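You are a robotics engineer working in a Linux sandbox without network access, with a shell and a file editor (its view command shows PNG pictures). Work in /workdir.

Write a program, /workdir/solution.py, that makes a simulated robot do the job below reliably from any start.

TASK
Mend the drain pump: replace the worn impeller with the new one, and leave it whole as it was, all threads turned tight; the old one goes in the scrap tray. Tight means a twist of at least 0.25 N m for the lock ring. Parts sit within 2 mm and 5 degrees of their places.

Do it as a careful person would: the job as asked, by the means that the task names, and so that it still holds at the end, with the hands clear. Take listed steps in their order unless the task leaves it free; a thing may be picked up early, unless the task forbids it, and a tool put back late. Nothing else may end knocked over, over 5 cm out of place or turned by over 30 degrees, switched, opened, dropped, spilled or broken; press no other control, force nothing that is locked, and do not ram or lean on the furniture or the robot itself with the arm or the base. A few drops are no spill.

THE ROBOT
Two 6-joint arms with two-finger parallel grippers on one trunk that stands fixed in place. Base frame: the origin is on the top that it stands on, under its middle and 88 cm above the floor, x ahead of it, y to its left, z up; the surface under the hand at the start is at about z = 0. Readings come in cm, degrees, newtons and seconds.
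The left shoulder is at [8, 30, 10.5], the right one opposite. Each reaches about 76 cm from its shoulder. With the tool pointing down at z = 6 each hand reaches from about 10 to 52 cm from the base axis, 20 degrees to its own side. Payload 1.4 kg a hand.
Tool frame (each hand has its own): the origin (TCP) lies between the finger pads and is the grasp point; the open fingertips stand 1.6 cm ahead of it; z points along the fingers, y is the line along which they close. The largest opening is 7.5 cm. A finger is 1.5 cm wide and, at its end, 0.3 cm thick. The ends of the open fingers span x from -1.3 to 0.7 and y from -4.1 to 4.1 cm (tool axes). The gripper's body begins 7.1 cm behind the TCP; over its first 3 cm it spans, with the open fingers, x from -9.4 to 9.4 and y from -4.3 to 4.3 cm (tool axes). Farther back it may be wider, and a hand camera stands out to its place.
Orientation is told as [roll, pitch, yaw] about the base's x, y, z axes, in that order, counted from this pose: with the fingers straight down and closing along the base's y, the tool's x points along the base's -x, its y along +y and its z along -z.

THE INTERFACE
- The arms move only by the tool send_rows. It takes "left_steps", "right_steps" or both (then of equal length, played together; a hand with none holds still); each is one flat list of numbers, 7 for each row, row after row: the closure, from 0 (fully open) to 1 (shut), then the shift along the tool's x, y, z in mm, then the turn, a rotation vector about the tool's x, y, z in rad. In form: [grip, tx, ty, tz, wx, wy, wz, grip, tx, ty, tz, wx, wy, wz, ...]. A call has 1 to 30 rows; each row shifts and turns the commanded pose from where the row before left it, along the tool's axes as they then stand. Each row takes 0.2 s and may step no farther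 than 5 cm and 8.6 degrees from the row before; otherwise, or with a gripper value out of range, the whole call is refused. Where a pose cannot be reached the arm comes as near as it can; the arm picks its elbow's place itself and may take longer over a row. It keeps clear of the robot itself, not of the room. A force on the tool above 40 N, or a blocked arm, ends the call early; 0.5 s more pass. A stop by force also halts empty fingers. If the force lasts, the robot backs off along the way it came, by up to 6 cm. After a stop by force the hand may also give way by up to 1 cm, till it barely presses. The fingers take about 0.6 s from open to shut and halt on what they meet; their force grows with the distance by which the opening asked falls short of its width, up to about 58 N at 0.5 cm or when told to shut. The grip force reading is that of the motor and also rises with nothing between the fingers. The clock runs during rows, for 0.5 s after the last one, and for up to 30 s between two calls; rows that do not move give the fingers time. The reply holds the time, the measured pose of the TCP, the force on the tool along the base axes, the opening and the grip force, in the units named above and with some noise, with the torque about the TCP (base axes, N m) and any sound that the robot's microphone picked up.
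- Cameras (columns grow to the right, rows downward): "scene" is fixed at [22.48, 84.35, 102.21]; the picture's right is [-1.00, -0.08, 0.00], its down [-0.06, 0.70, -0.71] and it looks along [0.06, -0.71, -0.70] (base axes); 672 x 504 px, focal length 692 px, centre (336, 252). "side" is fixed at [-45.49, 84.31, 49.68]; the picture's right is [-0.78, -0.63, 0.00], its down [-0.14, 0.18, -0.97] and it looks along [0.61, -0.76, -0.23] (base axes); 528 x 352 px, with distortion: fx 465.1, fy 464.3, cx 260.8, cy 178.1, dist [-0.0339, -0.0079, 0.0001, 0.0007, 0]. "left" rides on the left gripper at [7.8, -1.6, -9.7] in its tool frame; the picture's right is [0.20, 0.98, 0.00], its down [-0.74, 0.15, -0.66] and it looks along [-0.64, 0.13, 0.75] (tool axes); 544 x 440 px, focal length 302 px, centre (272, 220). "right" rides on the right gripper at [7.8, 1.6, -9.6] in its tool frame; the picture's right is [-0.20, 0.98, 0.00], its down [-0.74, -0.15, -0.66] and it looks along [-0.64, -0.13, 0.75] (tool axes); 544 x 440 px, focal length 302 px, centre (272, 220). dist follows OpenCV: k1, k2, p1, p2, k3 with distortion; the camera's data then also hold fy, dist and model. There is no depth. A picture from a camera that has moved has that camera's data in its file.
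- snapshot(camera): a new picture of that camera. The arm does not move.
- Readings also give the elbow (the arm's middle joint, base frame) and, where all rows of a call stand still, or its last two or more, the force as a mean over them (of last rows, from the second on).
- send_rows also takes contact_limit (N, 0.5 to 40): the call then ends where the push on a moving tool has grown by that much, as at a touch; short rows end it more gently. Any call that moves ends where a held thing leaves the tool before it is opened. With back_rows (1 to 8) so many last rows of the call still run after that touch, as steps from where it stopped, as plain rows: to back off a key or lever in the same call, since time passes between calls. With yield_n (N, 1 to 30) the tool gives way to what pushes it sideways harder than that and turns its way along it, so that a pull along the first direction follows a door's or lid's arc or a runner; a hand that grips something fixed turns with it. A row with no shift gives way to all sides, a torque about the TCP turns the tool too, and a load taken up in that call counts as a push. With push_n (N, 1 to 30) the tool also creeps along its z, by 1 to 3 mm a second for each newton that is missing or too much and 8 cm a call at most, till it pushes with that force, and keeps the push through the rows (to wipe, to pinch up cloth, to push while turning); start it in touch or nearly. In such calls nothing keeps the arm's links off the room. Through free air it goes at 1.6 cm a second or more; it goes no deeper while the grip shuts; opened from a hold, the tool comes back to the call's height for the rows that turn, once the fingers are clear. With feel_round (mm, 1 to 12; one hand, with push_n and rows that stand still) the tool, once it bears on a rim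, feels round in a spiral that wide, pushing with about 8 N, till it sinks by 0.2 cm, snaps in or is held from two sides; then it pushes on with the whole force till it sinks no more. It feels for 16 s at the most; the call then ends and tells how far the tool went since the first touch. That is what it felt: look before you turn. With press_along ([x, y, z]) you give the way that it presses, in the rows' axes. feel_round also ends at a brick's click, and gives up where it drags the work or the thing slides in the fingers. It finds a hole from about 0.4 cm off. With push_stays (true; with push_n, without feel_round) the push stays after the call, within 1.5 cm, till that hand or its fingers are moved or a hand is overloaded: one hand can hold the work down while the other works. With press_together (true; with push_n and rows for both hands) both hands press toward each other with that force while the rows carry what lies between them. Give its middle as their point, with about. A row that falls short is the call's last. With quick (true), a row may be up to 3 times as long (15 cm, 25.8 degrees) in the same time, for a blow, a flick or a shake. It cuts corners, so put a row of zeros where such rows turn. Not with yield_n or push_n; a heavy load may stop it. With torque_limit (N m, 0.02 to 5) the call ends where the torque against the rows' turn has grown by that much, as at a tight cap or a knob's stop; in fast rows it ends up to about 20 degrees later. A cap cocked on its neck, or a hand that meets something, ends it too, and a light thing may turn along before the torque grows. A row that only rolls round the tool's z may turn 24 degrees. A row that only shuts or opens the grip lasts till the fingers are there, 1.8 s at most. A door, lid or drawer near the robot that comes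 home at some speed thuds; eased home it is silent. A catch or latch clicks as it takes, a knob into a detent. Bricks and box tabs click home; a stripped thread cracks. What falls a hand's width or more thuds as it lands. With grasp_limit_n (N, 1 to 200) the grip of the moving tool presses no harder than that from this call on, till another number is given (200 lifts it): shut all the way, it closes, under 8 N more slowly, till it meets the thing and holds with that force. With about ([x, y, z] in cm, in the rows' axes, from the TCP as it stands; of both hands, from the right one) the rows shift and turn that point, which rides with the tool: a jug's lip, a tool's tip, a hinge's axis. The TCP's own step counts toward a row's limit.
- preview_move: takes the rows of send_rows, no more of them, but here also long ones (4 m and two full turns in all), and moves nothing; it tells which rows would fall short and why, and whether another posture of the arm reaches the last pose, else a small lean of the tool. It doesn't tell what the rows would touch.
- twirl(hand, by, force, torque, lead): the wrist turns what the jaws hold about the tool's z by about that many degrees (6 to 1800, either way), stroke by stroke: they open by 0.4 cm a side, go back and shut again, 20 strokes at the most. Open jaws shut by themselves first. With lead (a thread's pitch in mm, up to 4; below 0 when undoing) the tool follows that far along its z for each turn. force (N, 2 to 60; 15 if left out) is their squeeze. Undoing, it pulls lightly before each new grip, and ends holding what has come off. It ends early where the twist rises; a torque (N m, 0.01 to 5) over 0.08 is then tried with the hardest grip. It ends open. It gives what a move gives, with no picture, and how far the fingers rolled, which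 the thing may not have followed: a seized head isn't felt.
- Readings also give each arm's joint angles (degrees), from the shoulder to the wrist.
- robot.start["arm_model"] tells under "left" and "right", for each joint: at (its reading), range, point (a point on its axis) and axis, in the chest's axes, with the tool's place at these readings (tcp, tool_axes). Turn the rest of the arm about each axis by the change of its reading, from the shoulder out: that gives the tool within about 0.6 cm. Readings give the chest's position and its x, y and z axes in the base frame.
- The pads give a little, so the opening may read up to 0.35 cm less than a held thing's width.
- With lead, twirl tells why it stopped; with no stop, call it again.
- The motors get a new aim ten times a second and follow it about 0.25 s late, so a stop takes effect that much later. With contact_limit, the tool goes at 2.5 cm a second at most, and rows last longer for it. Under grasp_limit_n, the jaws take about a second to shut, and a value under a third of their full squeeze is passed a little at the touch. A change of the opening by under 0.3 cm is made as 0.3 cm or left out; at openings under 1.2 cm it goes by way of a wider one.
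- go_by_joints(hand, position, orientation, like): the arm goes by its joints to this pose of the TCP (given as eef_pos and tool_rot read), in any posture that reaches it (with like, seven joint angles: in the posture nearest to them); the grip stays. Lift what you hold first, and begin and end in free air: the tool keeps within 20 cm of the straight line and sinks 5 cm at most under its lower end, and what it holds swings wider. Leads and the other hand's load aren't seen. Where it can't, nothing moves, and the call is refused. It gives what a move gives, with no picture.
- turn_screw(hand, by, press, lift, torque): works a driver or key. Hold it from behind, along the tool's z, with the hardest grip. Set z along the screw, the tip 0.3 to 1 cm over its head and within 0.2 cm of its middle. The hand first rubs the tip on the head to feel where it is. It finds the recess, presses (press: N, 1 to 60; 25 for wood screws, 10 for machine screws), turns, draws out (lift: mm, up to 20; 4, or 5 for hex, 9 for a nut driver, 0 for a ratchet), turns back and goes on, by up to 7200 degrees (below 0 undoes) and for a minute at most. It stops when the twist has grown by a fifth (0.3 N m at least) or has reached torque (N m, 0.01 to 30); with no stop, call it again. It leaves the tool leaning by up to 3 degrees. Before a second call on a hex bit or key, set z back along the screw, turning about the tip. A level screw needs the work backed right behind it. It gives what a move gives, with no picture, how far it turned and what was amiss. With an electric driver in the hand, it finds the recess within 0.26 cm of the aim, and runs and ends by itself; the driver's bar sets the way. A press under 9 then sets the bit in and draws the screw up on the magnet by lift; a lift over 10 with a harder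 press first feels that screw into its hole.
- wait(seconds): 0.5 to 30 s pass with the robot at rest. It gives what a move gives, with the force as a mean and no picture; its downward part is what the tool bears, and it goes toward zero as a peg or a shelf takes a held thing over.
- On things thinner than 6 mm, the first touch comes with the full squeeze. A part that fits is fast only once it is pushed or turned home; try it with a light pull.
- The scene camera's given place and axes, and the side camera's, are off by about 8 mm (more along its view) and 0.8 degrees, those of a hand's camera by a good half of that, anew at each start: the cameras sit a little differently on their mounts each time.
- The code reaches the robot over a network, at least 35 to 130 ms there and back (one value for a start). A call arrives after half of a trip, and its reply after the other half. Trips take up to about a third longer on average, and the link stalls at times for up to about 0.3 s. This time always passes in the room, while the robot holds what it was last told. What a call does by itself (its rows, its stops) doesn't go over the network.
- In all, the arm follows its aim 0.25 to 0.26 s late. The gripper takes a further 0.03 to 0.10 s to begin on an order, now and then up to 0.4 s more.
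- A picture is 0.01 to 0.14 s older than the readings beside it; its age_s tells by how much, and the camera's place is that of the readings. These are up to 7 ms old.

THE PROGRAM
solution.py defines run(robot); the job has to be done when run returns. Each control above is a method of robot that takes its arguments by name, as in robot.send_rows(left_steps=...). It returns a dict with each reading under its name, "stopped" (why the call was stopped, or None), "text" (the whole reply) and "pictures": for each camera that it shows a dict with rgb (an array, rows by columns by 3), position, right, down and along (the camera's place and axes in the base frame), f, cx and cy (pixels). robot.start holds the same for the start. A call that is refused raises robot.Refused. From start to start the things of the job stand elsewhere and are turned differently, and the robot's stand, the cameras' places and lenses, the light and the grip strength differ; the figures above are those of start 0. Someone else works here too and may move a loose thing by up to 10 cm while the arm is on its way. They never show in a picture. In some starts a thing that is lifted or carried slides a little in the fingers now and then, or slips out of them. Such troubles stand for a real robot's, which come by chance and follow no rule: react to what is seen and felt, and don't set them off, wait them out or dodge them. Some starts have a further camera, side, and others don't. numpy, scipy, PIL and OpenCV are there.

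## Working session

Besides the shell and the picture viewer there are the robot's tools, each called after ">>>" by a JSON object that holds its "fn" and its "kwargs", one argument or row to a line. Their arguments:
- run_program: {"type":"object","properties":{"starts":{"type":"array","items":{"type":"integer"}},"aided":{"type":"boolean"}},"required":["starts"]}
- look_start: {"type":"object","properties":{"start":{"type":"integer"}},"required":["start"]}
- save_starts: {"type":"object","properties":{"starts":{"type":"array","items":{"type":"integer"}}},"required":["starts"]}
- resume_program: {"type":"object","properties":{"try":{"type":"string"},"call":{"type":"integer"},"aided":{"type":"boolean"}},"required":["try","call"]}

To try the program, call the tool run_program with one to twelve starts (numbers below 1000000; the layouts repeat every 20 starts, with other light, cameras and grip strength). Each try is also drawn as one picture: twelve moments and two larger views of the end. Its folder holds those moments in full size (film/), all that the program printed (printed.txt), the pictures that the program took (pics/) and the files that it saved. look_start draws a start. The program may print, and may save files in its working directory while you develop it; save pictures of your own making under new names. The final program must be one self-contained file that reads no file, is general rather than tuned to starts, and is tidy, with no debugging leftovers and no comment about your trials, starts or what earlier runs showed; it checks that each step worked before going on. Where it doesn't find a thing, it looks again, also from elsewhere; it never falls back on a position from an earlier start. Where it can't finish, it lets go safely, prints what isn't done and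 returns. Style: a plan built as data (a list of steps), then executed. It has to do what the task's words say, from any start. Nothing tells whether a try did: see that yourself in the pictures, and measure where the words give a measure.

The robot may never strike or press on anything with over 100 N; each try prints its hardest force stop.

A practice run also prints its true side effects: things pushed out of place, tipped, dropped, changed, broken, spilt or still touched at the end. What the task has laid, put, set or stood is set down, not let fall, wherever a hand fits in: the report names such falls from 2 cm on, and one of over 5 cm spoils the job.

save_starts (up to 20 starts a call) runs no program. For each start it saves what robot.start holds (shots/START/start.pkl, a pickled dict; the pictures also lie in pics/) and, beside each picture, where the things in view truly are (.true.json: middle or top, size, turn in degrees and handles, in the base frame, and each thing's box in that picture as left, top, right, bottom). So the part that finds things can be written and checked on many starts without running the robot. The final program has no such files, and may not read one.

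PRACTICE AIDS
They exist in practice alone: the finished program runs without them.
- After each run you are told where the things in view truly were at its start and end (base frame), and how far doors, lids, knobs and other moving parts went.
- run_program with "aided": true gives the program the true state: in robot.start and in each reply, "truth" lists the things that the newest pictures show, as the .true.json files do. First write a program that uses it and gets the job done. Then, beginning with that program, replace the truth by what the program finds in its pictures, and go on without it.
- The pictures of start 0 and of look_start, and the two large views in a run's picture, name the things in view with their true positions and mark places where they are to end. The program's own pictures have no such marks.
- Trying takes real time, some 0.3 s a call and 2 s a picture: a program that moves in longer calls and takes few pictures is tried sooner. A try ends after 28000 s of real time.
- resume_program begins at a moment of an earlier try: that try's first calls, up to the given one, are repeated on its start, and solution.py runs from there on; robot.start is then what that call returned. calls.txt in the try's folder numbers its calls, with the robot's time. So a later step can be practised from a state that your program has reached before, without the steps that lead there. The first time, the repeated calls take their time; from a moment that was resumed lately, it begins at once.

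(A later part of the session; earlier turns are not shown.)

```bash
cd /workdir; sed -n 800,1170p core.py; cat dev.py; cat lg.sh; cat s_open.py
```

```text
            if arm.calibrated and fit.share > 0.55 and fit.support > 120:
                seen = inv(arm.eye) @ fit.pose
                x, y, _ = carry(seen, [0, 0, 12])
                self.pump = standing((x, y, 0), bearing(seen))
                arm.correct(self.pump @ inv(fit.pose) @ arm.mount)
                return
        raise Trouble("the pump was not found")

    def aim_left_hand(self):
        """Lets the left hand, too, measure itself against the pump."""
        arm = self.left
        for aside in (0, -12, 12):
            view = self.survey(arm, aside - arm.heading(self.pump[:3, 3]), 25, norm(self.pump[:2, 3] - arm.base) - 11)
            if arm.calibrated:
                self.sight_pump(arm, view)
                return
        raise Trouble("the left camera does not show the fingers")

    def find_tray(self):
        for heading in (15, 35, 55):
            view = self.survey(self.right, heading, 15)
            if self.sight_tray(self.right, view, self.board_grid()):
                return view
        raise Trouble("the scrap tray was not found")

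    def scrap_share(self):
        """The share of the tray that has the worn impeller's colour."""
        view, arm = self.find_tray(), self.right
        colours = view.colours(placed(TRAY, arm.eye @ self.tray), arm.blinkers())
        return (likeness(colours, "brown") > 0.5).sum() / max(len(colours), 1)

    def arms_for(self, part):
        """The arms in the order in which they are to try for a part. After two setbacks the other one goes first."""
        return (self.left, self.right) if (part is NEW) != (self.setbacks in (2, 3)) else (self.right, self.left)

    def find(self, part):
        """Looks for a part unless its place is known: from one lookout after another, and then on the pump."""
        if part in self.stack or part in self.places or part in (self.right.held, self.left.held):
            return
        for arm in self.arms_for(part):
            for heading, tilt in ((35, 15), (60, 15), (15, 15), (30, 0), (65, 0)):
                place = self.sight_loose(arm, part, self.survey(arm, heading, tilt), self.board_grid())
                if place is not None:
                    self.places[part] = place
                    return
        arm = self.right
        self.travel(arm, self.over_pump(arm, part.entry + 2.0) @ self.hold(arm, part))
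        seen = self.sight_seated(arm, part, self.sight_pump(arm), least=0.6)
        if seen is None:
            raise Trouble(f"the {part.name} was not found")
        self.stack[part] = seen[2, 3]

    # ---- handling

    def close_on(self, arm, part, hold, locate):
        """Brings the open fingers round a part, looking again at each stage, and takes it."""
        for above in (1.9, 0.6, 0.0, 0.0, 0.0, None):
            place = locate()
            miss = (inv(place @ hold) @ arm.tool)[:3, 3]
            if np.all(abs(miss) < [0.17, 0.12, 0.17]) or above is None:
                break
            arm.go(lifted(place @ hold, above), pace=1.0)
        if norm(miss) > 0.5:
            raise Trouble(f"the hand does not get to the {part.name}")
        self.places.pop(part, None)
        arm.relax()
        arm.grip(0.0, squeeze=30)
        if abs(arm.gap - part.width) > 0.4:
            arm.grip(part.opening)
            raise Trouble(f"the fingers missed the {part.name}")
        self.stack.pop(part, None)
        arm.held, arm.grasp = part, centred(inv(arm.tool) @ place)

    def let_go(self, arm, rise):
        part, arm.held = arm.held, None
        arm.relax()
        arm.grip(part.opening)
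        arm.go(arm.aloft(arm.tool, arm.tool[2, 3] + rise), pace=1.5)

    def lift_off(self, arm, part):
        """Takes the topmost part from the pump and holds it above it."""
        place, hold = self.over_pump(arm, self.stack[part]), self.hold(arm, part)
        arm.opening = part.opening
        self.travel(arm, lifted(place @ hold, part.entry + 2.0 - place[2, 3]))

        def locate():
            self.sight_pump(arm)
            return place

        self.close_on(arm, part, hold, locate)
        arm.bring(self.over_pump(arm, part.entry + 1.5), pace=0.6)
        self.sight_load(arm, arm.look())

    def pick_up(self, part):
        """Takes a part from where it stands with a hand that has room there, and returns that arm."""
        arm, place, hold = self.best_grasp(part)

        def locate():
            seen = self.sight_loose(arm, part, arm.look(), [self.places.pop(part)], least=0.38)
            if seen is None:
                raise Trouble(f"the {part.name} is not where it was")
            self.places[part] = seen
            return seen @ turn(z=bearing(inv(seen) @ place))

        arm.opening = max(part.opening, 4.0)
        self.travel(arm, lifted(place @ hold, 5.0))
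        self.close_on(arm, part, hold, locate)
        arm.bring(lifted(arm.load, 1.0), pace=0.5, rest=0)
        return arm

    def take(self, part):
        """Gets a part into a hand, from wherever it is, and returns that arm."""
        self.find(part)
        if part in self.stack:
            self.lift_off(self.right, part)
        for arm in (self.right, self.left):
            if arm.held is part:
                return arm
        return self.pick_up(part)

    def carry_over(self, arm, place):
        """Carries the held part to above a place, looks what is there now and tells whether the tray is."""
        self.travel(arm, lifted(place, 4.5) @ inv(arm.grasp))
        view, spots = arm.look(), [standing((*place[:2, 3] + step, BOARD_TOP)) for step in grid(*[(-5, 0, 5)] * 2)]
        self.sight_load(arm, view)
        for part in self.places:
            seen = self.sight_loose(arm, part, view, spots, least=0.7)
            self.places[part] = self.places[part] if seen is None else seen
        return self.sight_tray(arm, view, spots)

    def set_down(self, arm, place):
        """Feels the held part down onto a place below it and sees that it stands."""
        part = arm.held
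        arm.bring(lifted(place, 3.0), lifted(place, 0.4), pace=0.8)
        for _ in range(5):
            height = arm.load[2, 3]
            arm.bring(lifted(place, height - place[2, 3] - 0.5), pace=0.25, touching=True)
            if height - arm.load[2, 3] < 0.15:
                break
        if abs(arm.load[2, 3] - place[2, 3]) > 0.9:
            raise Trouble(f"the {part.name} does not come down to its place")
        place = pose(place[:3, :3], arm.load[:3, 3])
        self.let_go(arm, 3.5)
        seen = self.sight_loose(arm, part, arm.look(), [place], least=0.38)
        if seen is None:
            raise Trouble(f"the {part.name} does not stand where it was put")
        self.places[part] = seen

    def park(self, arm):
        """Sets the held part down on a free place."""
        part = arm.held
        place = self.parking_spot(arm, part)
        self.carry_over(arm, place)
        if min(self.part_room(arm, part, place[:3, 3]), self.hand_room(arm, part, place, self.hold(arm, part))) <= 0:
            raise Trouble(f"something stands where the {part.name} was to go")
        self.set_down(arm, place)

    def press_home(self, arm):
        """Pushes the held impeller down its shaft, harder and harder, till it snaps on."""
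        arm.grip(0.0, squeeze=200)
        angles = arm.angles
        for force in (7, 12, 16, 20, 24, 28, 32):
            arm.bear_down(angles, force)
            snapped = "snap" in arm.text
            if snapped:
                break
        arm.bear_down(angles, 2)
        return snapped

    def lower_onto_pump(self, arm):
        """Centres the held part over the pump by sight, lowers it to its seat and lets go."""
        part, axis = arm.held, self.over_pump(arm, 0.0) @ shift(NUDGES[self.setbacks])
        seat = part.seat + THREAD * (part is RING)
        self.travel(arm, lifted(axis, part.entry + 2.0) @ inv(arm.grasp))
        self.sight_load(arm, self.sight_pump(arm))
        for above in (1.3, 0.8, 0.5, 0.4, 0.35, 0.3, 0.25):
            arm.bring(lifted(axis, min(part.entry + above, arm.load[2, 3] - 0.05)), rest=3)
            view = self.sight_pump(arm)
            if arm.load[2, 3] < part.entry - 0.1:
                break
            self.sight_load(arm, view)
            if above < 0.8 and norm((arm.load - axis)[:2, 3]) < 0.08:
                break
        arm.bring(lifted(axis, arm.load[2, 3] - 0.3), lifted(axis, seat - 0.15), pace=0.25, rest=3, touching=True)
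        snapped = "snap" in arm.text
        self.sight_pump(arm)
        if part is NEW:
            home = snapped or arm.load[2, 3] < seat + 1.0 and self.press_home(arm)
        else:
            home = arm.load[2, 3] < seat + 0.5
        if not home:
            arm.bring(lifted(axis, part.entry + 1.5), pace=0.6)
            raise Trouble(f"the {part.name} does not go home")
        self.let_go(arm, part.entry + 2.0 - seat)
        self.stack[part] = seat
        seen = self.sight_seated(arm, part, self.sight_pump(arm))
        if seen is None or abs(seen[2, 3] - seat) > 0.3 or slant(seen) > 4:
            raise Trouble(f"the {part.name} does not sit right")

    # ---- the lock ring

    def ring_pose(self, heading):
        return self.pump @ shift(z=self.stack[RING]) @ turn(z=heading) @ holding(RING, 0.0)

    def swing(self, end, **options):
        """Turns the right hand round the pump's axis."""
        start = bearing(inv(self.pump) @ self.right.tool @ DOWN)
        headings = np.linspace(start, end, math.ceil(abs(end - start) / 5) + 1)[1:]
        return self.right.go(*map(self.ring_pose, headings), spin=6.0, **options)

    def round_ring(self):
        """Brings the open fingers down round the ring."""
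        arm = self.right
        arm.opening = FULL_GAP
        self.travel(arm, self.over_pump(arm, RING.entry + 2.0) @ self.hold(arm, RING))
        for above, tilt in ((2.5, 8.0), (0.0, 0.0)):
            self.sight_pump(arm)
            arm.go(self.over_pump(arm, self.stack[RING] + above) @ holding(RING, tilt), pace=1.2)
        self.sight_pump(arm)

    def ring_height(self):
        seen = self.sight_seated(self.right, RING, self.sight_pump(self.right))
        if seen is None:
            raise Trouble("the lock ring is not on the pump")
        return seen[2, 3]

    def grip_ring(self, heading, squeeze=45):
        arm = self.right
        arm.go(self.ring_pose(heading))
        arm.relax()
        arm.grip(0.0, squeeze)
        if abs(arm.gap - RING.width) > 0.4:
            arm.grip(FULL_GAP)
            raise Trouble("the fingers missed the lock ring")

    def open_round_ring(self):
        self.right.relax()
        self.right.grip(FULL_GAP)

    def wind_tight(self):
        """Turns the seated ring on in small steps and tells whether the twist has got well above what is asked."""
        arm, start, twist = self.right, 115.0, 0.0
        self.swing(start)
        self.sight_pump(arm)
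        self.grip_ring(start, squeeze=200)
        for heading in np.arange(start - 4, start - 55, -2.5):
            arm.go(self.ring_pose(heading), rest=4, touching=True)
            twist, slipping = max(twist, arm.torque[2]), arm.gap < RING.width - 0.3
            if twist > TWIST_AIM or slipping:
                break
        self.open_round_ring()
        return twist > TWIST_LEAST

    # ---- the steps

    def undo_ring(self):
        start, end = STROKE
        self.round_ring()
        for _ in range(12):
            self.swing(start)
            height = self.ring_height()
            self.tight_height = self.tight_height or height
            if height - self.tight_height > THREAD - 0.17 and self.stack[RING] == RING.seat + THREAD:
                return
            self.grip_ring(start)
            self.swing(end, touching=True)
            self.open_round_ring()
            self.stack[RING] = min(self.stack[RING] + STROKE_RISE, RING.seat + THREAD)
        raise Trouble("the lock ring does not come loose")

    def tighten_ring(self):
        end, start = STROKE
        self.round_ring()
        for _ in range(12):
            self.swing(start)
            self.ring_height()
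            self.grip_ring(start)
            seated = self.swing(end, touching=True, torque_limit=0.25)
            self.open_round_ring()
            self.stack[RING] = max(self.stack[RING] - STROKE_RISE, RING.seat)
            if seated and self.wind_tight():
                if abs(self.ring_height() - self.tight_height) > 0.15:
                    raise Trouble("the lock ring binds before it is down")
                return
        raise Trouble("the lock ring does not get tight")

    def set_aside(self, part):
        self.find(part)
        if part not in self.places:
            self.park(self.take(part))

    def scrap(self, part):
        def floor():
            position = carry(self.tray, [0, 0, TRAY_FLOOR])
            return standing(position, arm.heading(position))

        if self.scrap_share() > 0.015 and part not in self.stack and self.right.held is not part:
            return
        arm = self.take(part)
        if not self.carry_over(arm, floor()):
            raise Trouble("the scrap tray is not where it was")
        self.set_down(arm, floor())

    def put_on(self, part):
        arm = self.take(part)
        if not arm.reaches(self.over_pump(arm, part.entry + 2.0) @ inv(arm.grasp), margin=0.0):
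            self.park(arm)
            arm = self.take(part)
        self.lower_onto_pump(arm)

    def clear_hands(self):
        for arm in (self.right, self.left):
            if not arm.resting:
                self.withdraw(arm)

    def attempt(self, step, *arguments):
        """Does a step, taking it up again a few times if it runs into trouble."""
        for setbacks in range(TRIES):
            self.setbacks = setbacks
            try:
                return step(self, *arguments)
            except Trouble as trouble:
                print(f"  {trouble}")
        raise Trouble("too many setbacks")

    def give_up(self, troubles):
        """Sets down what is held and takes the hands away, as far as that can be done."""
        for arm in (self.right, self.left) * TRIES:
            with suppress(*troubles):
                if arm.held:
                    self.park(arm)
                elif arm.opening == 0.0:
                    arm.relax()
                    arm.grip(FULL_GAP)
        if self.pump is not None:
            with suppress(*troubles):
                self.clear_hands()


PLAN = [
    ("find the pump", Job.find_pump),
    ("find the scrap tray", Job.find_tray),
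    ("measure the left hand against the pump", Job.aim_left_hand),
    ("find the new impeller", Job.find, NEW),
    ("undo the lock ring", Job.undo_ring),
    ("set the lock ring aside", Job.set_aside, RING),
    ("set the inlet cover aside", Job.set_aside, COVER),
    ("set the coin trap aside", Job.set_aside, TRAP),
    ("put the worn impeller in the scrap tray", Job.scrap, WORN),
    ("fit the new impeller", Job.put_on, NEW),
    ("fit the coin trap", Job.put_on, TRAP),
    ("fit the inlet cover", Job.put_on, COVER),
    ("put the lock ring on", Job.put_on, RING),
    ("turn the lock ring tight", Job.tighten_ring),
    ("see that the worn impeller lies in the scrap tray", Job.scrap, WORN),
    ("clear the hands", Job.clear_hands),
]


def run(robot):
    job, troubles = Job(robot), (Trouble, robot.Refused)
    for number, (name, step, *arguments) in enumerate(PLAN):
        print(name)
        try:
            job.attempt(step, *arguments)
        except troubles:
            job.give_up(troubles)
            print("Not done: " + "; ".join(entry[0] for entry in PLAN[number:]))
            return
    print("The pump is mended.")
import sys,json,pickle,time,os,traceback,importlib.util,numpy as np,cv2
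sys.path.insert(0,'/workdir')
import core as c
np.set_printoptions(precision=2,suppress=True,linewidth=250)
CFG=json.load(open('/workdir/devcfg.json'))
OUT=open('log.txt','w')
def log(*a): print(*a,file=OUT,flush=True)
SHORT={'lock ring':'R','inlet cover':'C','coin trap':'T','worn impeller':'W','new impeller':'N','drain pump':'P','scrap tray':'S'}
STD=('time_s','left_','right_','chest','right joints','left joints')
class Proxy:
    def __init__(s,r): s.r=r;s.start=r.start;s.Refused=r.Refused;s.n=CFG.get('call',0);s.prev={};s.job=None;s.snaps=[]
    def __getattr__(s,name):
        def f(**kw):
            r=getattr(s.r,name)(**kw);s.n+=1
            T={SHORT[t['name']]:(tuple(t['centre']),t['yaw'],t['tilt']) for t in r.get('truth',[]) if t['name'] in SHORT}
            ch=' '.join(f"{k}{list(v[0])}y{v[1]:.0f}t{v[2]}" for k,v in T.items() if s.prev.get(k)!=v);s.prev.update(T)
            if name=='preview_move':
                log(f"#{s.n} preview {r['text'][:200]}");return r
            if name=='snapshot':
                log(f"#{s.n} snap {kw['camera']} {ch}");return r
            h='left' if 'left_steps' in kw else 'right';st=kw.get(h+'_steps',[0])
            ex=[l for l in r['text'].split('\n') if l and not l.startswith(STD)] if r['stopped'] or 'reach' in r['text'] or 'sound' in r['text'] or 'hear' in r['text'] else ''
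            if ex: ex=' | '.join(ex).replace('the commanded pose is now the measured one','RESET').replace('(right hand)','').replace('(left hand)','')
            fr=[f.name for f in traceback.extract_stack() if f.filename.endswith('core.py')]
            log(f"#{s.n} t{r['time_s']:.0f} {h[0]} {'/'.join(fr[-5:-2]) if fr[-2:]!=['grip','send'] else 'grip'} n{len(st)//7} p{r[h+'_eef_pos']} F{r[h+'_ft_force']} T{r[h+'_torque']} g{r[h+'_finger_gap']}/{r[h+'_gripper_force']} {ch} {ex or ''}")
            return r
        return f
NF=[0]
ofit=c.View.fit
def fit(self,pieces,guess,spread,pivot=0.0,behind=(),before=(),reach=10,**kw):
    f=ofit(self,pieces,guess,spread,pivot,behind,before,reach,**kw)
    self.__dict__.setdefault('fits',[]).append((pieces,guess,spread,pivot,behind,before,reach,f));return f
c.View.fit=fit
VIEWS=[]
olook=c.Arm.look
def look(self,*a,**k):
    v=olook(self,*a,**k);VIEWS.append((self.robot.n,v,self.mount.copy(),self.tool,self.gap,self.side,dict(self.robot.prev)));flush(2);return v
c.Arm.look=look
def flush(keep=0):
    os.makedirs('fits',exist_ok=True)
    while len(VIEWS)>keep:
        n,v,mount,tool,gap,side,truth=VIEWS.pop(0)
        pickle.dump(dict(n=n,fits=v.__dict__.get('fits',[]),mount=mount,tool=tool,gap=gap,side=side,truth=truth,rgb=np.clip(v.rgb*255+.5,0,255).astype(np.uint8),focal=v.focal,centre=v.centre,camera=v.camera),open(f'fits/{n:03d}.pkl','wb'))
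ofollow=c.Arm.follow
def follow(self,path,*a,**k):
    first=self.angles.copy();st=self.friction.state.copy();c0=self.links.solve(self.command,first)
    r=ofollow(self,path,*a,**k)
    if len(path):
        c1=self.links.solve(self.command,self.angles)
        JOINT.append(dict(n=self.robot.n,side=self.side,first=first,path=np.array(path),c0=c0,c1=c1,end=self.angles.copy(),state=st,touching=k.get('touching',False),rest=k.get('rest',2),stopped=r,held=self.held and self.held.name))
        pickle.dump(JOINT,open('joints.pkl','wb'))
    return r
JOINT=[]
c.Arm.follow=follow
def P(T): return 'None' if T is None else f"{T[:3,3]} ax{np.degrees(T[:2,2]).round(1)}"
def wrap(name,fn):
    if not hasattr(c.Job,name): return
    o=getattr(c.Job,name)
    def w(self,*a,**k):
        r=o(self,*a,**k)
        try: log('      ',name,fn(self,r,*a))
        except Exception as e: log('      ',name,'logerr',e)
        return r
    setattr(c.Job,name,w)
def lastfit(v,n=1):
    f=max((x[-1] for x in v.fits[-n:]),key=lambda f:f.support*f.share);return f"sup{f.support:.0f} sh{f.share:.2f}"
rel=lambda j,T: None if T is None else c.shift(-j.pump[0,3],-j.pump[1,3])@T
wrap('sight_pump',lambda j,r,arm,*a: f"{lastfit(r)} off{arm.offset} bias{arm.bias[3:]} tcp{rel(j,arm.tool)[:3,3]}")
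wrap('sight_load',lambda j,r,arm,*a: f"sup{r.support:.0f} sh{r.share:.2f} grasp{arm.grasp[:3,3]} pitch{np.degrees(np.arcsin(arm.grasp[0,2])):.1f} at{P(rel(j,arm.load))}")
wrap('sight_seated',lambda j,r,arm,part,v,*a: P(rel(j,r))+' '+lastfit(v,5))
wrap('sight_loose',lambda j,r,arm,part,v,*a: f"{part.name} {P(r)} {lastfit(v,3)}")
wrap('sight_tray',lambda j,r,arm,v,*a: f'{r} {P(j.tray)} {lastfit(v,3)}')
wrap('scrap_share',lambda j,r: f'{r:.3f}')
wrap('best_grasp',lambda j,r,*a: f'{r[0].side} swing{c.bearing(r[1])-r[0].heading(r[1][:3,3]):.0f} tilt{180-c.slant(r[2]):.0f}')
PARTS={p.name:p for p in(c.WORN,c.NEW,c.TRAP,c.COVER,c.RING)}
class Pk(pickle.Pickler):
    def persistent_id(s,o): return o.name if isinstance(o,c.Part) else 'robot' if isinstance(o,Proxy) else None
def run(robot):
    px=Proxy(robot);first=0;c.print=lambda *a:(print(px.n,*a),log('!!',*a))
    if CFG.get('ckpt'):
        class Un(pickle.Unpickler):
            def persistent_load(s,k): return px if k=='robot' else PARTS[k]
        first,job=Un(open('/workdir/runs/'+CFG['ckpt'],'rb')).load()
    else: job=c.Job(px)
    t0=time.time();plan=c.PLAN
    try:
        if CFG.get('script'):
            exec(open('/workdir/'+CFG['script']).read(),dict(globals(),job=job,px=px));plan=[]
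        for k,(name,step,*args) in list(enumerate(plan))[first:CFG.get('stop',99)]:
            Pk(open(f'ck{k:02d}_{px.n}.pkl','wb')).dump((k,job));log('==',k,name,f'{time.time()-t0:.0f}s',job.right.friction.state.T.ravel())
            (job.attempt(getattr(c.Job,step.__name__),*args) if hasattr(job,'attempt') else step(job,*args))
        print('done',px.n,f'{time.time()-t0:.0f}s')
    except Exception as e:
        log(traceback.format_exc());print('FAILED',px.n,repr(e))
    flush()
#!/bin/bash
# lg.sh run from to : compact log between call numbers
awk -v a=$2 -v b=$3 '/^#/{n=substr($1,2)+0} n>=a&&n<=b' runs/$1/log.txt | grep -v 'snap [a-z]* $' | sed -E 's/ off\[[^]]*\] bias\[[^]]*\]//; s/, / /g; s/ +/ /g; s/\[ /[/g; s/ \]/]/g' | cut -c1-${4:-230}
import glob
k=len(glob.glob('/workdir/runs/04*_start27067/log.txt'))
seq=[(5.9,7.5),(6.3,7.5),(0,7.5)][(k-1)%3]
log('seq',seq)
for gap in seq: px.send_rows(right_steps=[1-gap/7.5,0,0,0,0,0,0]*3,grasp_limit_n=30)
```

```bash
cd /workdir; echo '{}' > devcfg.json; ls runs | tail -30; ./lg.sh 037_start22062 100 300 200 | grep -v -E 'File|\^|snap (left|right)$|sight_pump'
```

```text
034_start9050
035_start1040
035_start11046
035_start12052
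035_start13053
035_start14054
035_start15055
035_start16056
035_start17057
035_start18058
035_start19059
035_start2041
035_start5044
036_start18058
037_start20060
037_start21061
037_start22062
037_start23063
037_start24064
037_start25065
037_start26066
037_start27067
037_start28068
037_start30070
037_start31071
038_start27067
039_start27067
040_start27067
041_start27067
042_start27067
#100 t179 r lift_off/close_on/go n5 p[32.07 -5.03 15.95] F[2.9 2.6 2.2] T[-0.01 0.06 -0.02] g5.05/0.0 
#102 t181 r lift_off/close_on/go n4 p[32.11 -5.09 14.35] F[2.4 3.3 0.7] T[-0.04 0.08 -0.03] g5.05/0.0 
#104 t182 r lift_off/close_on/go n3 p[32.13 -5.06 13.93] F[2.8 3.4 1.4] T[-0.03 0.07 -0.03] g5.05/0.0 
#106 t183 r lift_off/close_on/go n3 p[32.08 -5.09 13.82] F[1.6 2.3 1.6] T[-0.01 0.04 0.01] g5.05/0.0 
#108 t184 r lift_off/close_on/go n3 p[32.05 -5.14 13.86] F[0.1 -0.5 -2.1] T[0.04 0.01 -0.01] g5.05/0.0 
#110 t185 r lift_off/close_on/relax n1 p[32.02 -5.09 13.81] F[-0.4 -0.1 -0.6] T[0.0 0.02 0.01] g5.05/0.0 
#111 t187 r grip n3 p[32.02 -5.09 13.81] F[0.4 0.7 -0.3] T[0.03 0.01 0.01] g3.07/29.6 
#112 t189 r lift_off/bring/go n8 p[32.08 -5.19 17.11] F[-2.9 -3.2 -3.4] T[0.03 0.02 0.04] g3.07/29.6 T[32.1 -4.9 11.6]y-89t0 C[32.0 -4.9 16.3]y-90t0 
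#113 snap right W[32.0 -5.0 10.3]y-90t0
 sight_load sup62 sh0.76 grasp[0.29 0.01 2.55] pitch-9.5 at[-0.03 -0.02 14.47] ax[-0.2 0.]
#114 t195 r carry_over/travel/go n19 p[22.75 -16.74 7.87] F[-0.5 0.4 1.9] T[-0.06 0.06 -0.04] g3.07/29.7 C[22.8 -16.4 7.2]y-35t1 
 sight_load sup34 sh0.44 grasp[0.29 0.01 2.55] pitch-9.5 at[-9.49 -11.5 5.25] ax[0.5 0.2]
 sight_loose new impeller None sup4 sh0.34
 sight_loose lock ring [27.35 -23.05 0.89] ax[0.3 -0.4] sup82 sh1.00
 sight_tray False [38.77 -25.54 0.63] ax[0.4 0.1] sup16 sh0.11
#116 t198 r set_down/bring/go n8 p[22.46 -16.94 4.07] F[-0.8 1.1 7.5] T[-0.08 0.04 -0.02] g3.07/29.9 C[22.6 -16.6 2.8]y-36t1 
#117 t199 r set_down/bring/go n5 p[22.46 -16.95 4.05] F[-0.6 0.4 9.5] T[-0.17 -0.01 0.0] g3.07/30.0 
#118 t200 r set_down/let_go/relax n1 p[22.43 -16.9 4.1] F[1.1 0.4 1.3] T[-0.05 0.02 0.0] g3.07/30.0 
#119 t201 r grip n3 p[22.44 -16.92 4.1] F[0.8 2.3 -0.2] T[-0.03 0.01 0.03] g4.99/0.0 C[22.5 -16.5 2.7]y-36t0 
#120 t203 r set_down/let_go/go n5 p[22.46 -16.87 7.76] F[0.7 0.1 -2.0] T[0.04 -0.06 0.01] g4.99/0.1 
 sight_loose inlet cover None sup31 sh0.26
!! the inlet cover does not stand where it was put
#122 t208 r survey/travel/go n22 p[23.75 -17.1 19.85] F[-0.8 0.0 -1.1] T[-0.01 0.05 0.05] g7.47/0.0 
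 sight_loose inlet cover None sup14 sh0.37
#124 t211 r survey/travel/go n11 p[16.71 -10.78 19.78] F[-0.2 -1.3 -3.3] T[0.02 0.04 -0.04] g7.47/0.0 
 sight_loose inlet cover None sup19 sh0.37
#126 t215 r survey/travel/go n15 p[26.97 -24.14 19.7] F[-2.3 -0.1 -2.3] T[-0.06 0.07 0.05] g7.47/0.1 
 sight_loose inlet cover None sup11 sh0.20
#128 t217 r survey/travel/go n9 p[24.58 -18.68 15.78] F[0.2 -0.3 1.3] T[-0.04 0.02 -0.03] g7.47/0.0 
 sight_loose inlet cover None sup31 sh0.34
#130 t220 r survey/travel/go n12 p[14.88 -9.96 16.0] F[1.0 0.1 1.5] T[-0.06 0.04 -0.05] g7.47/0.0 
 sight_loose inlet cover None sup40 sh0.41
#132 t224 r withdraw/travel/go n16 p[25.15 -25.06 19.74] F[-1.2 1.8 -1.0] T[-0.01 0.05 -0.05] g7.47/0.0 
#133 t227 l survey/travel/go n12 p[23.58 17.33 19.21] F[-1.5 1.9 -2.3] T[0.02 0.01 0.02] g7.5/0.2 
 sight_loose inlet cover None sup7 sh0.22
#135 t230 l survey/travel/go n11 p[16.56 11.01 19.23] F[-0.3 1.4 -2.5] T[-0.08 0.01 -0.04] g7.5/0.0 
 sight_loose inlet cover None sup11 sh0.22
#137 t234 l survey/travel/go n14 p[26.98 24.29 19.36] F[-2.0 -0.9 -1.5] T[0.07 0.05 0.04] g7.5/0.0 
 sight_loose inlet cover None sup10 sh0.32
#139 t236 l survey/travel/go n9 p[24.78 18.95 15.66] F[0.4 -0.2 0.8] T[0.06 -0.01 0.02] g7.5/0.1 
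 sight_loose inlet cover None sup12 sh0.42
#141 t240 l survey/travel/go n13 p[14.87 9.87 15.54] F[0.8 0.6 1.0] T[0.02 -0.02 0.01] g7.5/0.1 
 sight_loose inlet cover [22. -17.11 0.88] ax[-0.1 -0.1] sup15 sh0.78
== 7 set the coin trap aside 331s [-0.07 -0.13 -0.2 0.05 -0.23 -0.46 0.32 0.81 1.02 0.92 0.55 0.65]
#143 t244 l withdraw/travel/go n19 p[25.7 29.86 19.34] F[-0.6 -1.6 -1.7] T[0.03 0.02 0.03] g7.5/0.1 
#144 t248 r lift_off/travel/go n14 p[32.01 -5.24 16.31] F[1.7 1.9 1.5] T[-0.05 0.03 -0.04] g4.19/0.1 
#146 t249 r lift_off/close_on/go n4 p[32.0 -5.07 15.19] F[0.6 0.0 1.8] T[0.01 0.08 -0.03] g4.19/0.1 
#148 t251 r lift_off/close_on/go n4 p[31.95 -5.04 13.62] F[3.0 2.5 1.8] T[-0.01 0.0 -0.03] g4.19/0.0 
#150 t252 r lift_off/close_on/go n3 p[31.96 -5.02 13.02] F[3.2 2.9 1.8] T[-0.01 0.03 0.0] g4.19/0.1 
#152 t253 r lift_off/close_on/go n3 p[31.98 -5.0 13.02] F[3.3 3.4 1.8] T[0.01 0.06 0.02] g4.19/0.2 
#154 t254 r lift_off/close_on/go n3 p[31.98 -5.0 13.02] F[2.7 2.9 2.5] T[-0.01 0.03 -0.02] g4.19/0.2 
#156 t255 r lift_off/close_on/relax n1 p[32.04 -5.08 13.02] F[0.5 0.6 1.5] T[-0.01 0.0 0.04] g4.19/0.1 
#157 t257 r grip n3 p[32.03 -5.07 13.02] F[0.4 0.6 0.1] T[-0.03 0.02 0.0] g2.29/30.3 
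#158 t259 r lift_off/bring/go n6 p[31.9 -5.08 15.38] F[-3.3 -3.3 -2.7] T[0.06 0.01 -0.07] g2.29/30.0 T[32.0 -5.0 14.0]y-89t0 
 sight_load sup66 sh0.80 grasp[0.28 0.01 2.77] pitch-9.0 at[-0. -0.03 12.56] ax[-0.5 -0.4]
#160 t264 r carry_over/travel/go n15 p[23.23 7.29 8.16] F[-0.9 0.3 0.7] T[-0.05 0.02 0.04] g2.29/29.7 T[23.3 7.3 6.6]y-101t1 
 sight_load sup71 sh0.86 grasp[0.26 -0. 2.81] pitch-8.8 at[-8.62 12.37 5.28] ax[-0. -0.1]
 sight_loose new impeller None sup11 sh0.20
 sight_loose lock ring None sup1 sh0.01
 sight_loose inlet cover None sup17 sh0.25
 sight_tray False [38.77 -25.54 0.63] ax[0.4 0.1] sup25 sh0.15
#162 t266 r set_down/bring/go n8 p[23.47 7.45 4.42] F[-1.5 0.6 0.8] T[-0.05 0.02 -0.02] g2.29/29.5 T[23.5 7.5 2.9]y-101t0 
#163 t268 r set_down/bring/go n5 p[23.38 7.46 4.14] F[0.0 0.4 1.9] T[0.01 0.04 -0.05] g2.29/29.1 T[23.5 7.5 2.6]y-101t1 
#164 t269 r set_down/bring/go n5 p[23.38 7.32 3.85] F[-0.1 -0.1 3.4] T[0.02 -0.03 0.01] g2.29/29.9 T[23.4 7.4 2.2]y-101t0 
#165 t271 r set_down/bring/go n5 p[23.31 7.36 3.8] F[0.8 0.7 6.3] T[0.0 -0.01 -0.01] g2.29/29.7 
#166 t272 r set_down/let_go/relax n1 p[23.34 7.37 3.85] F[-1.9 -0.6 -0.5] T[0.03 0.0 0.02] g2.29/29.8 
#167 t273 r grip n3 p[23.35 7.38 3.88] F[-0.4 -1.0 -0.4] T[0.03 -0.04 -0.02] g4.19/0.1 
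#168 t275 r set_down/let_go/go n5 p[23.46 7.47 7.08] F[-0.4 -0.5 -2.2] T[0.03 -0.04 -0.01] g4.19/0.1 
 sight_loose coin trap [23.99 7.23 1.06] ax[-0.5 -0.2] sup82 sh0.89
== 8 put the worn impeller in the scrap tray 375s [-0.02 0.11 -0.03 -0.1 -0.15 -0.45 0.34 0.8 0.96 0.85 0.58 0.66]
#170 t280 r survey/travel/go n22 p[26.79 -23.84 19.74] F[1.7 1.3 2.1] T[-0.01 -0.05 -0.06] g7.47/0.0 
 sight_tray True [39.55 -25.94 0.33] ax[0.2 -0.1] sup97 sh0.85
 scrap_share 0.002
#172 t283 r lift_off/travel/go n13 p[31.9 -5.06 16.51] F[1.1 2.7 1.1] T[-0.08 0.05 -0.04] g2.29/0.1 
#174 t285 r lift_off/close_on/go n5 p[32.01 -5.09 13.29] F[0.9 3.7 1.8] T[-0.05 0.0 -0.01] g2.29/0.1 
#176 t286 r lift_off/close_on/go n3 p[32.03 -5.12 12.18] F[3.4 3.3 1.0] T[0.04 0.05 0.05] g2.29/0.0 
#178 t287 r lift_off/close_on/relax n1 p[32.01 -5.1 12.15] F[0.0 1.8 -0.1] T[-0.02 0.01 -0.01] g2.29/0.1 
#179 t289 r grip n3 p[32.05 -5.14 12.14] F[-0.8 0.8 1.0] T[-0.02 -0.05 -0.01] g1.18/26.8 
#180 t291 r lift_off/bring/go n9 p[32.17 -5.11 14.66] F[-0.1 0.0 -2.3] T[0.06 -0.03 0.04] g1.18/26.4 W[32.1 -5.0 12.7]y-90t2 heard: pop
 sight_load sup55 sh0.91 grasp[0.5 0.02 3.63] pitch-9.1 at[-0.06 -0.07 11.01] ax[1.6 1.2]
#182 t295 r carry_over/travel/go n16 p[39.02 -26.09 8.66] F[1.6 0.9 1.3] T[-0.06 0.06 -0.04] g1.18/26.6 W[39.0 -26.0 7.0]y-127t1 
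 sight_load sup50 sh0.82 grasp[0.43 -0. 3.74] pitch-8.8 at[6.86 -21.11 4.92] ax[0. 0.5]
 sight_loose new impeller None sup4 sh0.06
 sight_loose lock ring None sup1 sh0.01
 sight_loose inlet cover None sup11 sh0.09
 sight_loose coin trap None sup0 sh0.00
 sight_tray True [39.37 -25.27 0.6] ax[0.5 0.2] sup160 sh0.74
#184 t297 r set_down/bring/go n8 p[38.96 -25.25 5.41] F[0.2 0.0 2.1] T[-0.05 0.02 -0.02] g1.18/26.7 W[39.0 -25.4 3.7]y-126t0 
#185 t299 r set_down/bring/go n5 p[39.09 -25.2 5.23] F[-1.2 -0.6 0.7] T[-0.04 0.03 -0.01] g1.18/26.9 W[39.1 -25.3 3.5]y-126t0 
#186 t300 r set_down/bring/go n5 p[39.1 -25.2 4.97] F[-0.1 0.7 1.6] T[-0.05 0.01 0.0] g1.18/26.5 W[39.2 -25.3 3.3]y-126t0 
#187 t302 r set_down/bring/go n5 p[39.0 -25.2 4.77] F[0.8 -1.0 4.5] T[-0.07 0.02 -0.03] g1.18/26.7 W[39.1 -25.3 3.1]y-126t0 
#188 t304 r set_down/bring/go n5 p[39.01 -25.19 4.76] F[0.6 -1.7 5.7] T[-0.05 0.07 -0.03] g1.18/27.6 
#189 t304 r set_down/let_go/relax n1 p[39.02 -25.28 4.79] F[2.4 0.4 1.9] T[-0.05 0.0 -0.03] g1.18/26.9 
#190 t306 r grip n3 p[39.02 -25.31 4.8] F[2.8 -0.3 0.8] T[-0.02 0.05 0.01] g2.29/0.0 
#191 t307 r set_down/let_go/go n5 p[38.84 -25.37 8.21] F[-0.2 0.4 -1.1] T[0.0 -0.01 -0.01] g2.29/0.1 
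 sight_loose worn impeller [39.73 -25.56 0.77] ax[0.6 0.4] sup59 sh0.84
== 9 fit the new impeller 416s [-0.06 -0.06 -0.5 0.05 -0.12 -0.53 0.37 0.85 0.96 0.86 0.57 0.71]
 best_grasp left swing0 tilt17
#193 t311 r withdraw/travel/go n14 p[25.17 -25.06 20.01] F[0.7 -0.6 1.9] T[0.02 -0.06 0.07] g2.29/0.0 
#194 t315 l pick_up/travel/go n18 p[32.72 7.85 9.16] F[0.6 0.1 1.4] T[-0.02 0.01 0.06] g4.0/0.0 N[40.2 6.6 2.7]y-91t0 
#195 snap left N[41.4 6.4 2.7]y-91t0
 sight_loose new impeller None sup0 sh0.00
!! the new impeller is not where it was
#196 t318 l survey/travel/go n14 p[23.51 17.3 19.64] F[0.4 -0.9 1.4] T[-0.06 -0.02 -0.02] g7.5/0.1 N[42.8 6.1 2.7]y-91t0 
 sight_loose new impeller None sup15 sh0.47
#198 t321 l survey/travel/go n10 p[16.27 10.94 19.3] F[-0.5 0.9 -2.4] T[0.05 0.02 -0.03] g7.5/0.0 
 sight_loose new impeller None sup17 sh0.47
#200 t325 l survey/travel/go n14 p[26.77 24.37 19.34] F[-1.9 0.3 -2.4] T[0.03 0.04 -0.03] g7.5/0.0 
 sight_loose new impeller None sup15 sh0.41
#202 t327 l survey/travel/go n9 p[24.66 18.92 15.58] F[0.0 -0.4 1.6] T[0.06 0.03 0.06] g7.5/0.0 
 sight_loose new impeller [42.84 5.06 0.68] ax[0.1 0.2] sup21 sh0.59
 best_grasp left swing0 tilt17
#204 t331 l pick_up/travel/go n17 p[42.21 5.38 8.04] F[4.4 -2.7 1.5] T[0.01 0.02 0.02] g4.0/0.1 
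 sight_loose new impeller [43.65 6.09 0.92] ax[-0.5 -0.5] sup49 sh0.64
#206 t333 l pick_up/close_on/go n5 p[42.94 6.35 5.72] F[3.2 -2.1 -0.1] T[-0.02 0.06 0.02] g4.0/0.1 
 sight_loose new impeller [43.61 6.43 1.15] ax[-0.5 -0.5] sup57 sh0.64
#208 t334 l pick_up/close_on/go n3 p[42.78 6.73 4.48] F[3.6 -3.1 0.4] T[0.04 0.0 0.03] g4.0/0.0 
 sight_loose new impeller [43.56 6.34 1.15] ax[-0.8 -0.4] sup49 sh0.54
#210 t336 l pick_up/close_on/go n3 p[42.67 6.55 3.83] F[3.9 -1.7 0.6] T[-0.02 0.06 -0.03] g4.0/0.0 
 sight_loose new impeller [43.52 6.13 1.11] ax[-1.1 -0.3] sup50 sh0.53
#212 t337 l pick_up/close_on/go n3 p[42.68 6.41 3.84] F[3.0 -1.9 0.2] T[0.0 0.07 -0.05] g4.0/0.0 
 sight_loose new impeller [43.53 6.14 1.14] ax[-1.4 -0.2] sup51 sh0.54
#214 t338 l pick_up/close_on/go n3 p[42.76 6.36 3.72] F[5.5 -2.5 0.3] T[-0.02 0.08 0.05] g4.0/0.0 
 sight_loose new impeller [43.72 6.05 0.91] ax[-1.6 0.3] sup51 sh0.54
#216 t339 l pick_up/close_on/relax n1 p[42.78 6.38 3.7] F[1.2 -1.5 0.0] T[-0.01 0.02 -0.03] g4.0/0.0 
#217 t340 l grip n3 p[43.21 5.97 4.93] F[-1.7 0.3 0.9] T[0.01 -0.03 0.01] g1.21/26.5 N[43.2 5.8 3.9]y-92t2 stops so far: 1 the hardest at 67 N | stopped in row 1 : the force on the tool passed its lim
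#218 t342 l pick_up/bring/go n3 p[42.86 6.22 5.24] F[-2.2 2.1 -1.6] T[-0.03 0.0 0.01] g1.21/26.5 N[42.8 6.0 4.1]y-92t3 
#219 t345 l lower_onto_pump/travel/go n16 p[31.83 -5.4 16.23] F[-2.8 5.1 -2.8] T[0.01 -0.03 0.02] g1.21/26.6 N[31.6 -5.5 15.1]y-111t5 
 sight_load sup36 sh0.61 grasp[0.59 0.04 3.38] pitch-16.7 at[-0.15 -0.83 12.92] ax[0. 0.6]
#221 t347 l lower_onto_pump/bring/go n4 p[32.06 -4.46 14.33] F[1.7 -4.0 1.0] T[-0.01 0.07 -0.01] g1.21/26.3 N[31.6 -4.8 13.1]y-111t8 
 sight_load sup32 sh0.51 grasp[0.61 0.02 3.33] pitch-16.9 at[-0.23 0.05 10.96] ax[1.8 -1.8]
#223 t348 l lower_onto_pump/bring/go n4 p[31.99 -4.32 13.77] F[1.5 -4.8 4.3] T[0.03 0.07 -0.02] g1.21/26.2 N[31.6 -4.7 12.6]y-111t7 
#225 t352 l lower_onto_pump/bring/go n13 p[31.83 -4.24 13.65] F[1.2 -1.5 9.8] T[-0.04 0.17 -0.05] g1.21/26.5 N[31.5 -4.6 12.6]y-111t3 
#227 t354 l lower_onto_pump/bring/go n6 p[32.01 -4.43 15.31] F[-3.9 4.3 -3.3] T[-0.05 0.06 0.04] g1.21/26.1 N[31.7 -4.6 14.2]y-111t5 
!! the new impeller does not go home
#228 t355 l lower_onto_pump/travel/go n6 p[32.27 -4.57 15.86] F[-4.2 4.4 -3.8] T[-0.04 0.0 0.0] g1.21/26.0 N[31.9 -4.9 14.7]y-111t6 
#229 snap left N[31.9 -4.8 14.7]y-111t6
 sight_load sup35 sh0.57 grasp[0.66 0.02 3.24] pitch-17.4 at[0.03 -0.04 12.66] ax[0.4 -0.7]
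#230 t357 l lower_onto_pump/bring/go n4 p[32.39 -4.69 14.32] F[2.8 -3.6 2.8] T[0.03 0.02 -0.01] g1.21/26.8 N[32.0 -5.0 13.1]y-111t6 
 sight_load sup36 sh0.58 grasp[0.69 0.01 3.19] pitch-17.9 at[0.12 -0.15 11.05] ax[1.2 -1.4]
#232 t358 l lower_onto_pump/bring/go n4 p[32.19 -4.49 13.67] F[2.5 -3.3 3.0] T[0.02 0.06 -0.01] g1.21/26.4 N[31.8 -4.8 12.5]y-111t6 
#234 t361 l lower_onto_pump/bring/go n13 p[32.04 -4.45 13.61] F[1.0 -1.1 9.5] T[0.09 0.2 -0.06] g1.21/25.7 N[31.8 -4.7 12.6]y-111t3 
#236 t363 l lower_onto_pump/bring/go n6 p[32.21 -4.72 15.46] F[-2.5 4.1 -1.9] T[-0.07 0.03 0.02] g1.21/25.6 N[32.0 -4.9 14.4]y-110t5 
!! the new impeller does not go home
#237 t365 l lower_onto_pump/travel/go n6 p[31.98 -4.36 15.39] F[3.3 -3.8 3.2] T[-0.04 0.01 -0.01] g1.21/26.0 N[31.7 -4.6 14.2]y-111t6 
 sight_load sup36 sh0.56 grasp[0.92 -0.02 2.74] pitch-18.9 at[-0.35 0.56 12.48] ax[1. -1.5]
#239 t367 l lower_onto_pump/bring/go n4 p[32.23 -4.71 14.52] F[2.8 -3.7 2.0] T[0.06 0.0 0.01] g1.21/26.2 N[32.0 -4.9 13.4]y-111t5 
 sight_load sup41 sh0.66 grasp[0.93 -0.02 2.72] pitch-19.4 at[-0.06 0.16 11.65] ax[0.7 -1.1]
#241 t368 l lower_onto_pump/bring/go n4 p[32.23 -4.63 13.9] F[4.8 -3.5 2.6] T[0.06 -0.01 0.01] g1.21/26.4 N[31.9 -4.9 12.7]y-111t4 
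 sight_load sup48 sh0.75 grasp[0.95 -0.01 2.72] pitch-20.0 at[-0.14 0.16 11.02] ax[0.7 -0.9]
#243 t369 l lower_onto_pump/bring/go n4 p[32.19 -4.47 13.72] F[2.2 -4.1 2.8] T[0.05 0.03 0.0] g1.21/26.1 N[31.8 -4.8 12.6]y-111t3 
 sight_load sup48 sh0.76 grasp[0.93 -0.01 2.73] pitch-20.2 at[-0.2 0.23 10.85] ax[0.2 -0.3]
#245 t371 l lower_onto_pump/bring/go n4 p[32.19 -4.46 13.72] F[2.2 -4.2 2.0] T[0.02 0.06 0.0] g1.21/25.9 
 sight_load sup49 sh0.79 grasp[0.93 -0.01 2.74] pitch-20.6 at[-0.19 0.23 10.84] ax[0.3 -0.5]
#247 t372 l lower_onto_pump/bring/go n4 p[32.2 -4.46 13.71] F[2.3 -3.9 2.8] T[0.0 0.02 -0.02] g1.21/26.4 N[31.9 -4.8 12.6]y-111t2 
 sight_load sup51 sh0.82 grasp[0.94 -0.01 2.75] pitch-21.1 at[-0.19 0.22 10.85] ax[0.2 -0.5]
#249 t374 l lower_onto_pump/bring/go n4 p[32.32 -4.52 13.54] F[2.1 -4.2 2.0] T[0.1 -0.02 0.03] g1.21/26.2 N[32.0 -4.9 12.4]y-111t2 
#251 t377 l lower_onto_pump/bring/go n13 p[32.37 -4.71 11.49] F[2.5 -3.8 3.2] T[0.05 0.0 -0.05] g1.21/25.8 N[32.1 -5.0 10.4]y-111t1 
#253 t378 l grip n3 p[32.39 -4.69 11.49] F[2.6 -4.0 2.7] T[0.03 0.0 -0.02] g1.18/50.7 
#254 t380 l lower_onto_pump/press_home/bear_down n5 p[32.31 -4.62 11.29] F[-0.8 0.7 8.4] T[-0.1 -0.06 0.0] g1.18/51.0 
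#255 t381 l lower_onto_pump/press_home/bear_down n4 p[32.3 -4.57 11.19] F[1.0 -0.8 13.7] T[0.0 -0.02 0.0] g1.18/51.1 N[32.1 -5.0 10.3]y-111t1 
#256 t382 l lower_onto_pump/press_home/bear_down n4 p[32.23 -4.5 11.08] F[-0.7 -1.5 19.1] T[-0.11 -0.13 0.04] g1.18/51.2 heard: snap | stops so far: 1 the hardest at 67 N
#257 t384 l lower_onto_pump/press_home/bear_down n5 p[32.34 -4.66 11.29] F[-1.6 2.6 -0.4] T[-0.18 -0.15 -0.06] g1.18/50.5 
#258 t385 l lower_onto_pump/let_go/relax n1 p[32.35 -4.67 11.34] F[1.4 -0.9 1.1] T[-0.25 -0.15 -0.04] g1.18/51.0 
#259 t386 l grip n3 p[32.3 -4.7 11.34] F[1.3 -1.5 0.8] T[0.03 0.01 -0.01] g2.29/0.0 N[32.0 -5.0 10.3]y-111t0 
#260 t388 l lower_onto_pump/let_go/go n5 p[32.31 -4.65 15.86] F[-3.1 4.2 -2.1] T[-0.03 -0.02 0.0] g2.29/0.0 
 sight_seated [-0.01 0.01 8.49] ax[-0.2 0.3] sup25 sh0.92
== 10 fit the coin trap 528s [0.01 0.05 -0.48 0.07 -0.06 -0.53 0.38 0.81 0.97 0.87 0.6 0.71]
 best_grasp right swing-30 tilt10
#262 t392 l withdraw/travel/go n20 p[26.03 30.54 20.01] F[0.8 -1.5 1.6] T[0.06 -0.04 0.05] g2.29/0.0 
#263 t398 r pick_up/travel/go n22 p[23.96 7.69 9.74] F[-0.6 0.4 1.5] T[-0.06 0.0 -0.01] g4.19/0.0 
 sight_loose coin trap [23.73 7.46 1.01] ax[-0.4 0.2] sup81 sh0.91
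#265 t399 r pick_up/close_on/go n6 p[23.94 7.72 6.35] F[-0.2 -1.0 1.5] T[-0.05 0.04 0.02] g4.19/0.1 
 sight_loose coin trap [23.67 7.48 1.03] ax[-0.5 -0.] sup88 sh0.89
#267 t401 r pick_up/close_on/go n4 p[23.65 7.93 5.23] F[1.6 1.8 0.2] T[-0.02 0.0 0.06] g4.19/0.2 
 sight_loose coin trap [23.61 7.5 1.04] ax[-0.5 -0.6] sup87 sh0.87
#269 t402 r pick_up/close_on/go n4 p[23.55 7.83 4.36] F[2.2 3.6 1.4] T[-0.1 0.0 -0.02] g4.19/0.0 
 sight_loose coin trap [23.59 7.5 1.11] ax[-0.5 -0.7] sup82 sh0.85
#271 t403 r pick_up/close_on/go n3 p[23.53 7.8 4.32] F[0.9 1.4 0.3] T[-0.03 -0.02 0.03] g4.19/0.0 
 sight_loose coin trap [23.61 7.5 1.1] ax[-0.5 -0.6] sup82 sh0.85
#273 t405 r pick_up/close_on/go n3 p[23.45 7.8 4.28] F[1.0 2.7 1.1] T[0.02 -0.01 0.02] g4.19/0.0 
 sight_loose coin trap [23.61 7.49 1.1] ax[-0.5 -0.6] sup79 sh0.84
!! the hand does not get to the coin trap
 best_grasp right swing-60 tilt10
#275 t409 r pick_up/travel/go n19 p[23.45 7.78 9.41] F[-0.6 0.4 1.1] T[-0.01 0.05 0.02] g4.19/0.1 
 sight_loose coin trap [24.06 7.32 0.95] ax[-0.7 -0.6] sup80 sh0.95
#277 t411 r pick_up/close_on/go n6 p[23.94 7.56 5.8] F[1.3 4.1 1.0] T[0.01 0.05 -0.03] g4.19/0.0 
 sight_loose coin trap [24.04 7.32 1.04] ax[-1.1 -0.7] sup87 sh0.90
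#279 t412 r pick_up/close_on/go n4 p[23.66 7.5 4.61] F[1.1 1.4 0.0] T[-0.01 0.09 0.01] g4.19/0.0 
 sight_loose coin trap [23.81 7.42 1.07] ax[-1. -0.7] sup84 sh0.87
#281 t414 r pick_up/close_on/go n3 p[23.53 7.49 4.02] F[1.4 2.8 0.0] T[-0.02 0.03 0.05] g4.19/0.0 
 sight_loose coin trap [23.8 7.43 1.07] ax[-0.9 -0.7] sup73 sh0.81
#283 t415 r pick_up/close_on/go n3 p[23.44 7.52 3.98] F[0.5 0.2 -0.2] T[0.03 -0.01 0.02] g4.19/0.1 
 sight_loose coin trap [23.77 7.4 1.03] ax[-1. -0.6] sup72 sh0.82
#285 t416 r pick_up/close_on/go n3 p[23.39 7.44 3.98] F[-0.3 -1.0 0.2] T[0.06 -0.01 0.05] g4.19/0.0 
 sight_loose coin trap [23.77 7.4 1.04] ax[-0.9 -0.6] sup74 sh0.84
#287 t417 r pick_up/close_on/relax n1 p[23.45 7.47 3.98] F[0.2 -1.4 -0.8] T[0.01 0.02 0.0] g4.19/0.0 
#288 t419 r grip n3 p[23.47 7.48 3.99] F[-0.9 -0.5 -0.3] T[-0.02 0.0 0.0] g2.29/30.7 
#289 t420 r pick_up/bring/go n2 p[23.71 7.78 5.08] F[-0.9 -1.3 -1.8] T[0.06 -0.03 0.0] g2.29/30.6 T[23.6 7.7 3.3]y-101t1 
#290 t424 r lower_onto_pump/travel/go n17 p[32.46 -4.98 15.55] F[3.2 3.3 1.0] T[-0.05 0.0 -0.01] g2.26/29.7 T[32.3 -5.0 14.0]y-62t1 
 sight_load sup67 sh0.80 grasp[0.52 0.01 2.86] pitch-10.1 at[0.27 0.03 12.61] ax[0. 0.6]
#292 t425 r lower_onto_pump/bring/go n4 p[32.27 -4.87 14.93] F[2.4 2.8 1.7] T[-0.08 0.04 0.04] g2.29/29.9 T[32.2 -4.9 13.4]y-62t1 
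 sight_load sup69 sh0.81 grasp[0.53 0.01 2.86] pitch-10.2 at[0.15 0.07 11.96] ax[0.3 0.5]
#294 t426 r lower_onto_pump/bring/go n4 p[32.15 -4.9 14.51] F[2.0 2.4 1.2] T[-0.01 0.01 0.0] g2.29/30.2 T[32.1 -5.0 13.0]y-62t1 
 sight_load sup70 sh0.82 grasp[0.54 0.01 2.85] pitch-10.3 at[0.04 0.03 11.57] ax[0.2 0.4]
#296 t428 r lower_onto_pump/bring/go n4 p[32.22 -4.88 14.21] F[3.6 2.8 2.0] T[-0.02 0.0 -0.03] g2.29/29.8 T[32.1 -4.9 12.7]y-62t1 
 sight_load sup70 sh0.82 grasp[0.55 0.01 2.83] pitch-10.5 at[0.06 0.13 11.29] ax[0.3 0.2]
#298 t429 r lower_onto_pump/bring/go n4 p[32.24 -4.95 14.05] F[1.5 2.8 1.4] T[-0.04 0.02 0.01] g2.29/30.4 T[32.1 -4.9 12.5]y-62t1 
 sight_load sup72 sh0.85 grasp[0.55 0.01 2.82] pitch-10.6 at[0.05 0.11 11.14] ax[0.3 0.2]
#300 t431 r lower_onto_pump/bring/go n4 p[32.2 -4.98 13.86] F[3.0 2.4 1.0] T[-0.05 0.02 0.04] g2.29/31.4 T[32.0 -4.9 12.4]y-62t1 
```

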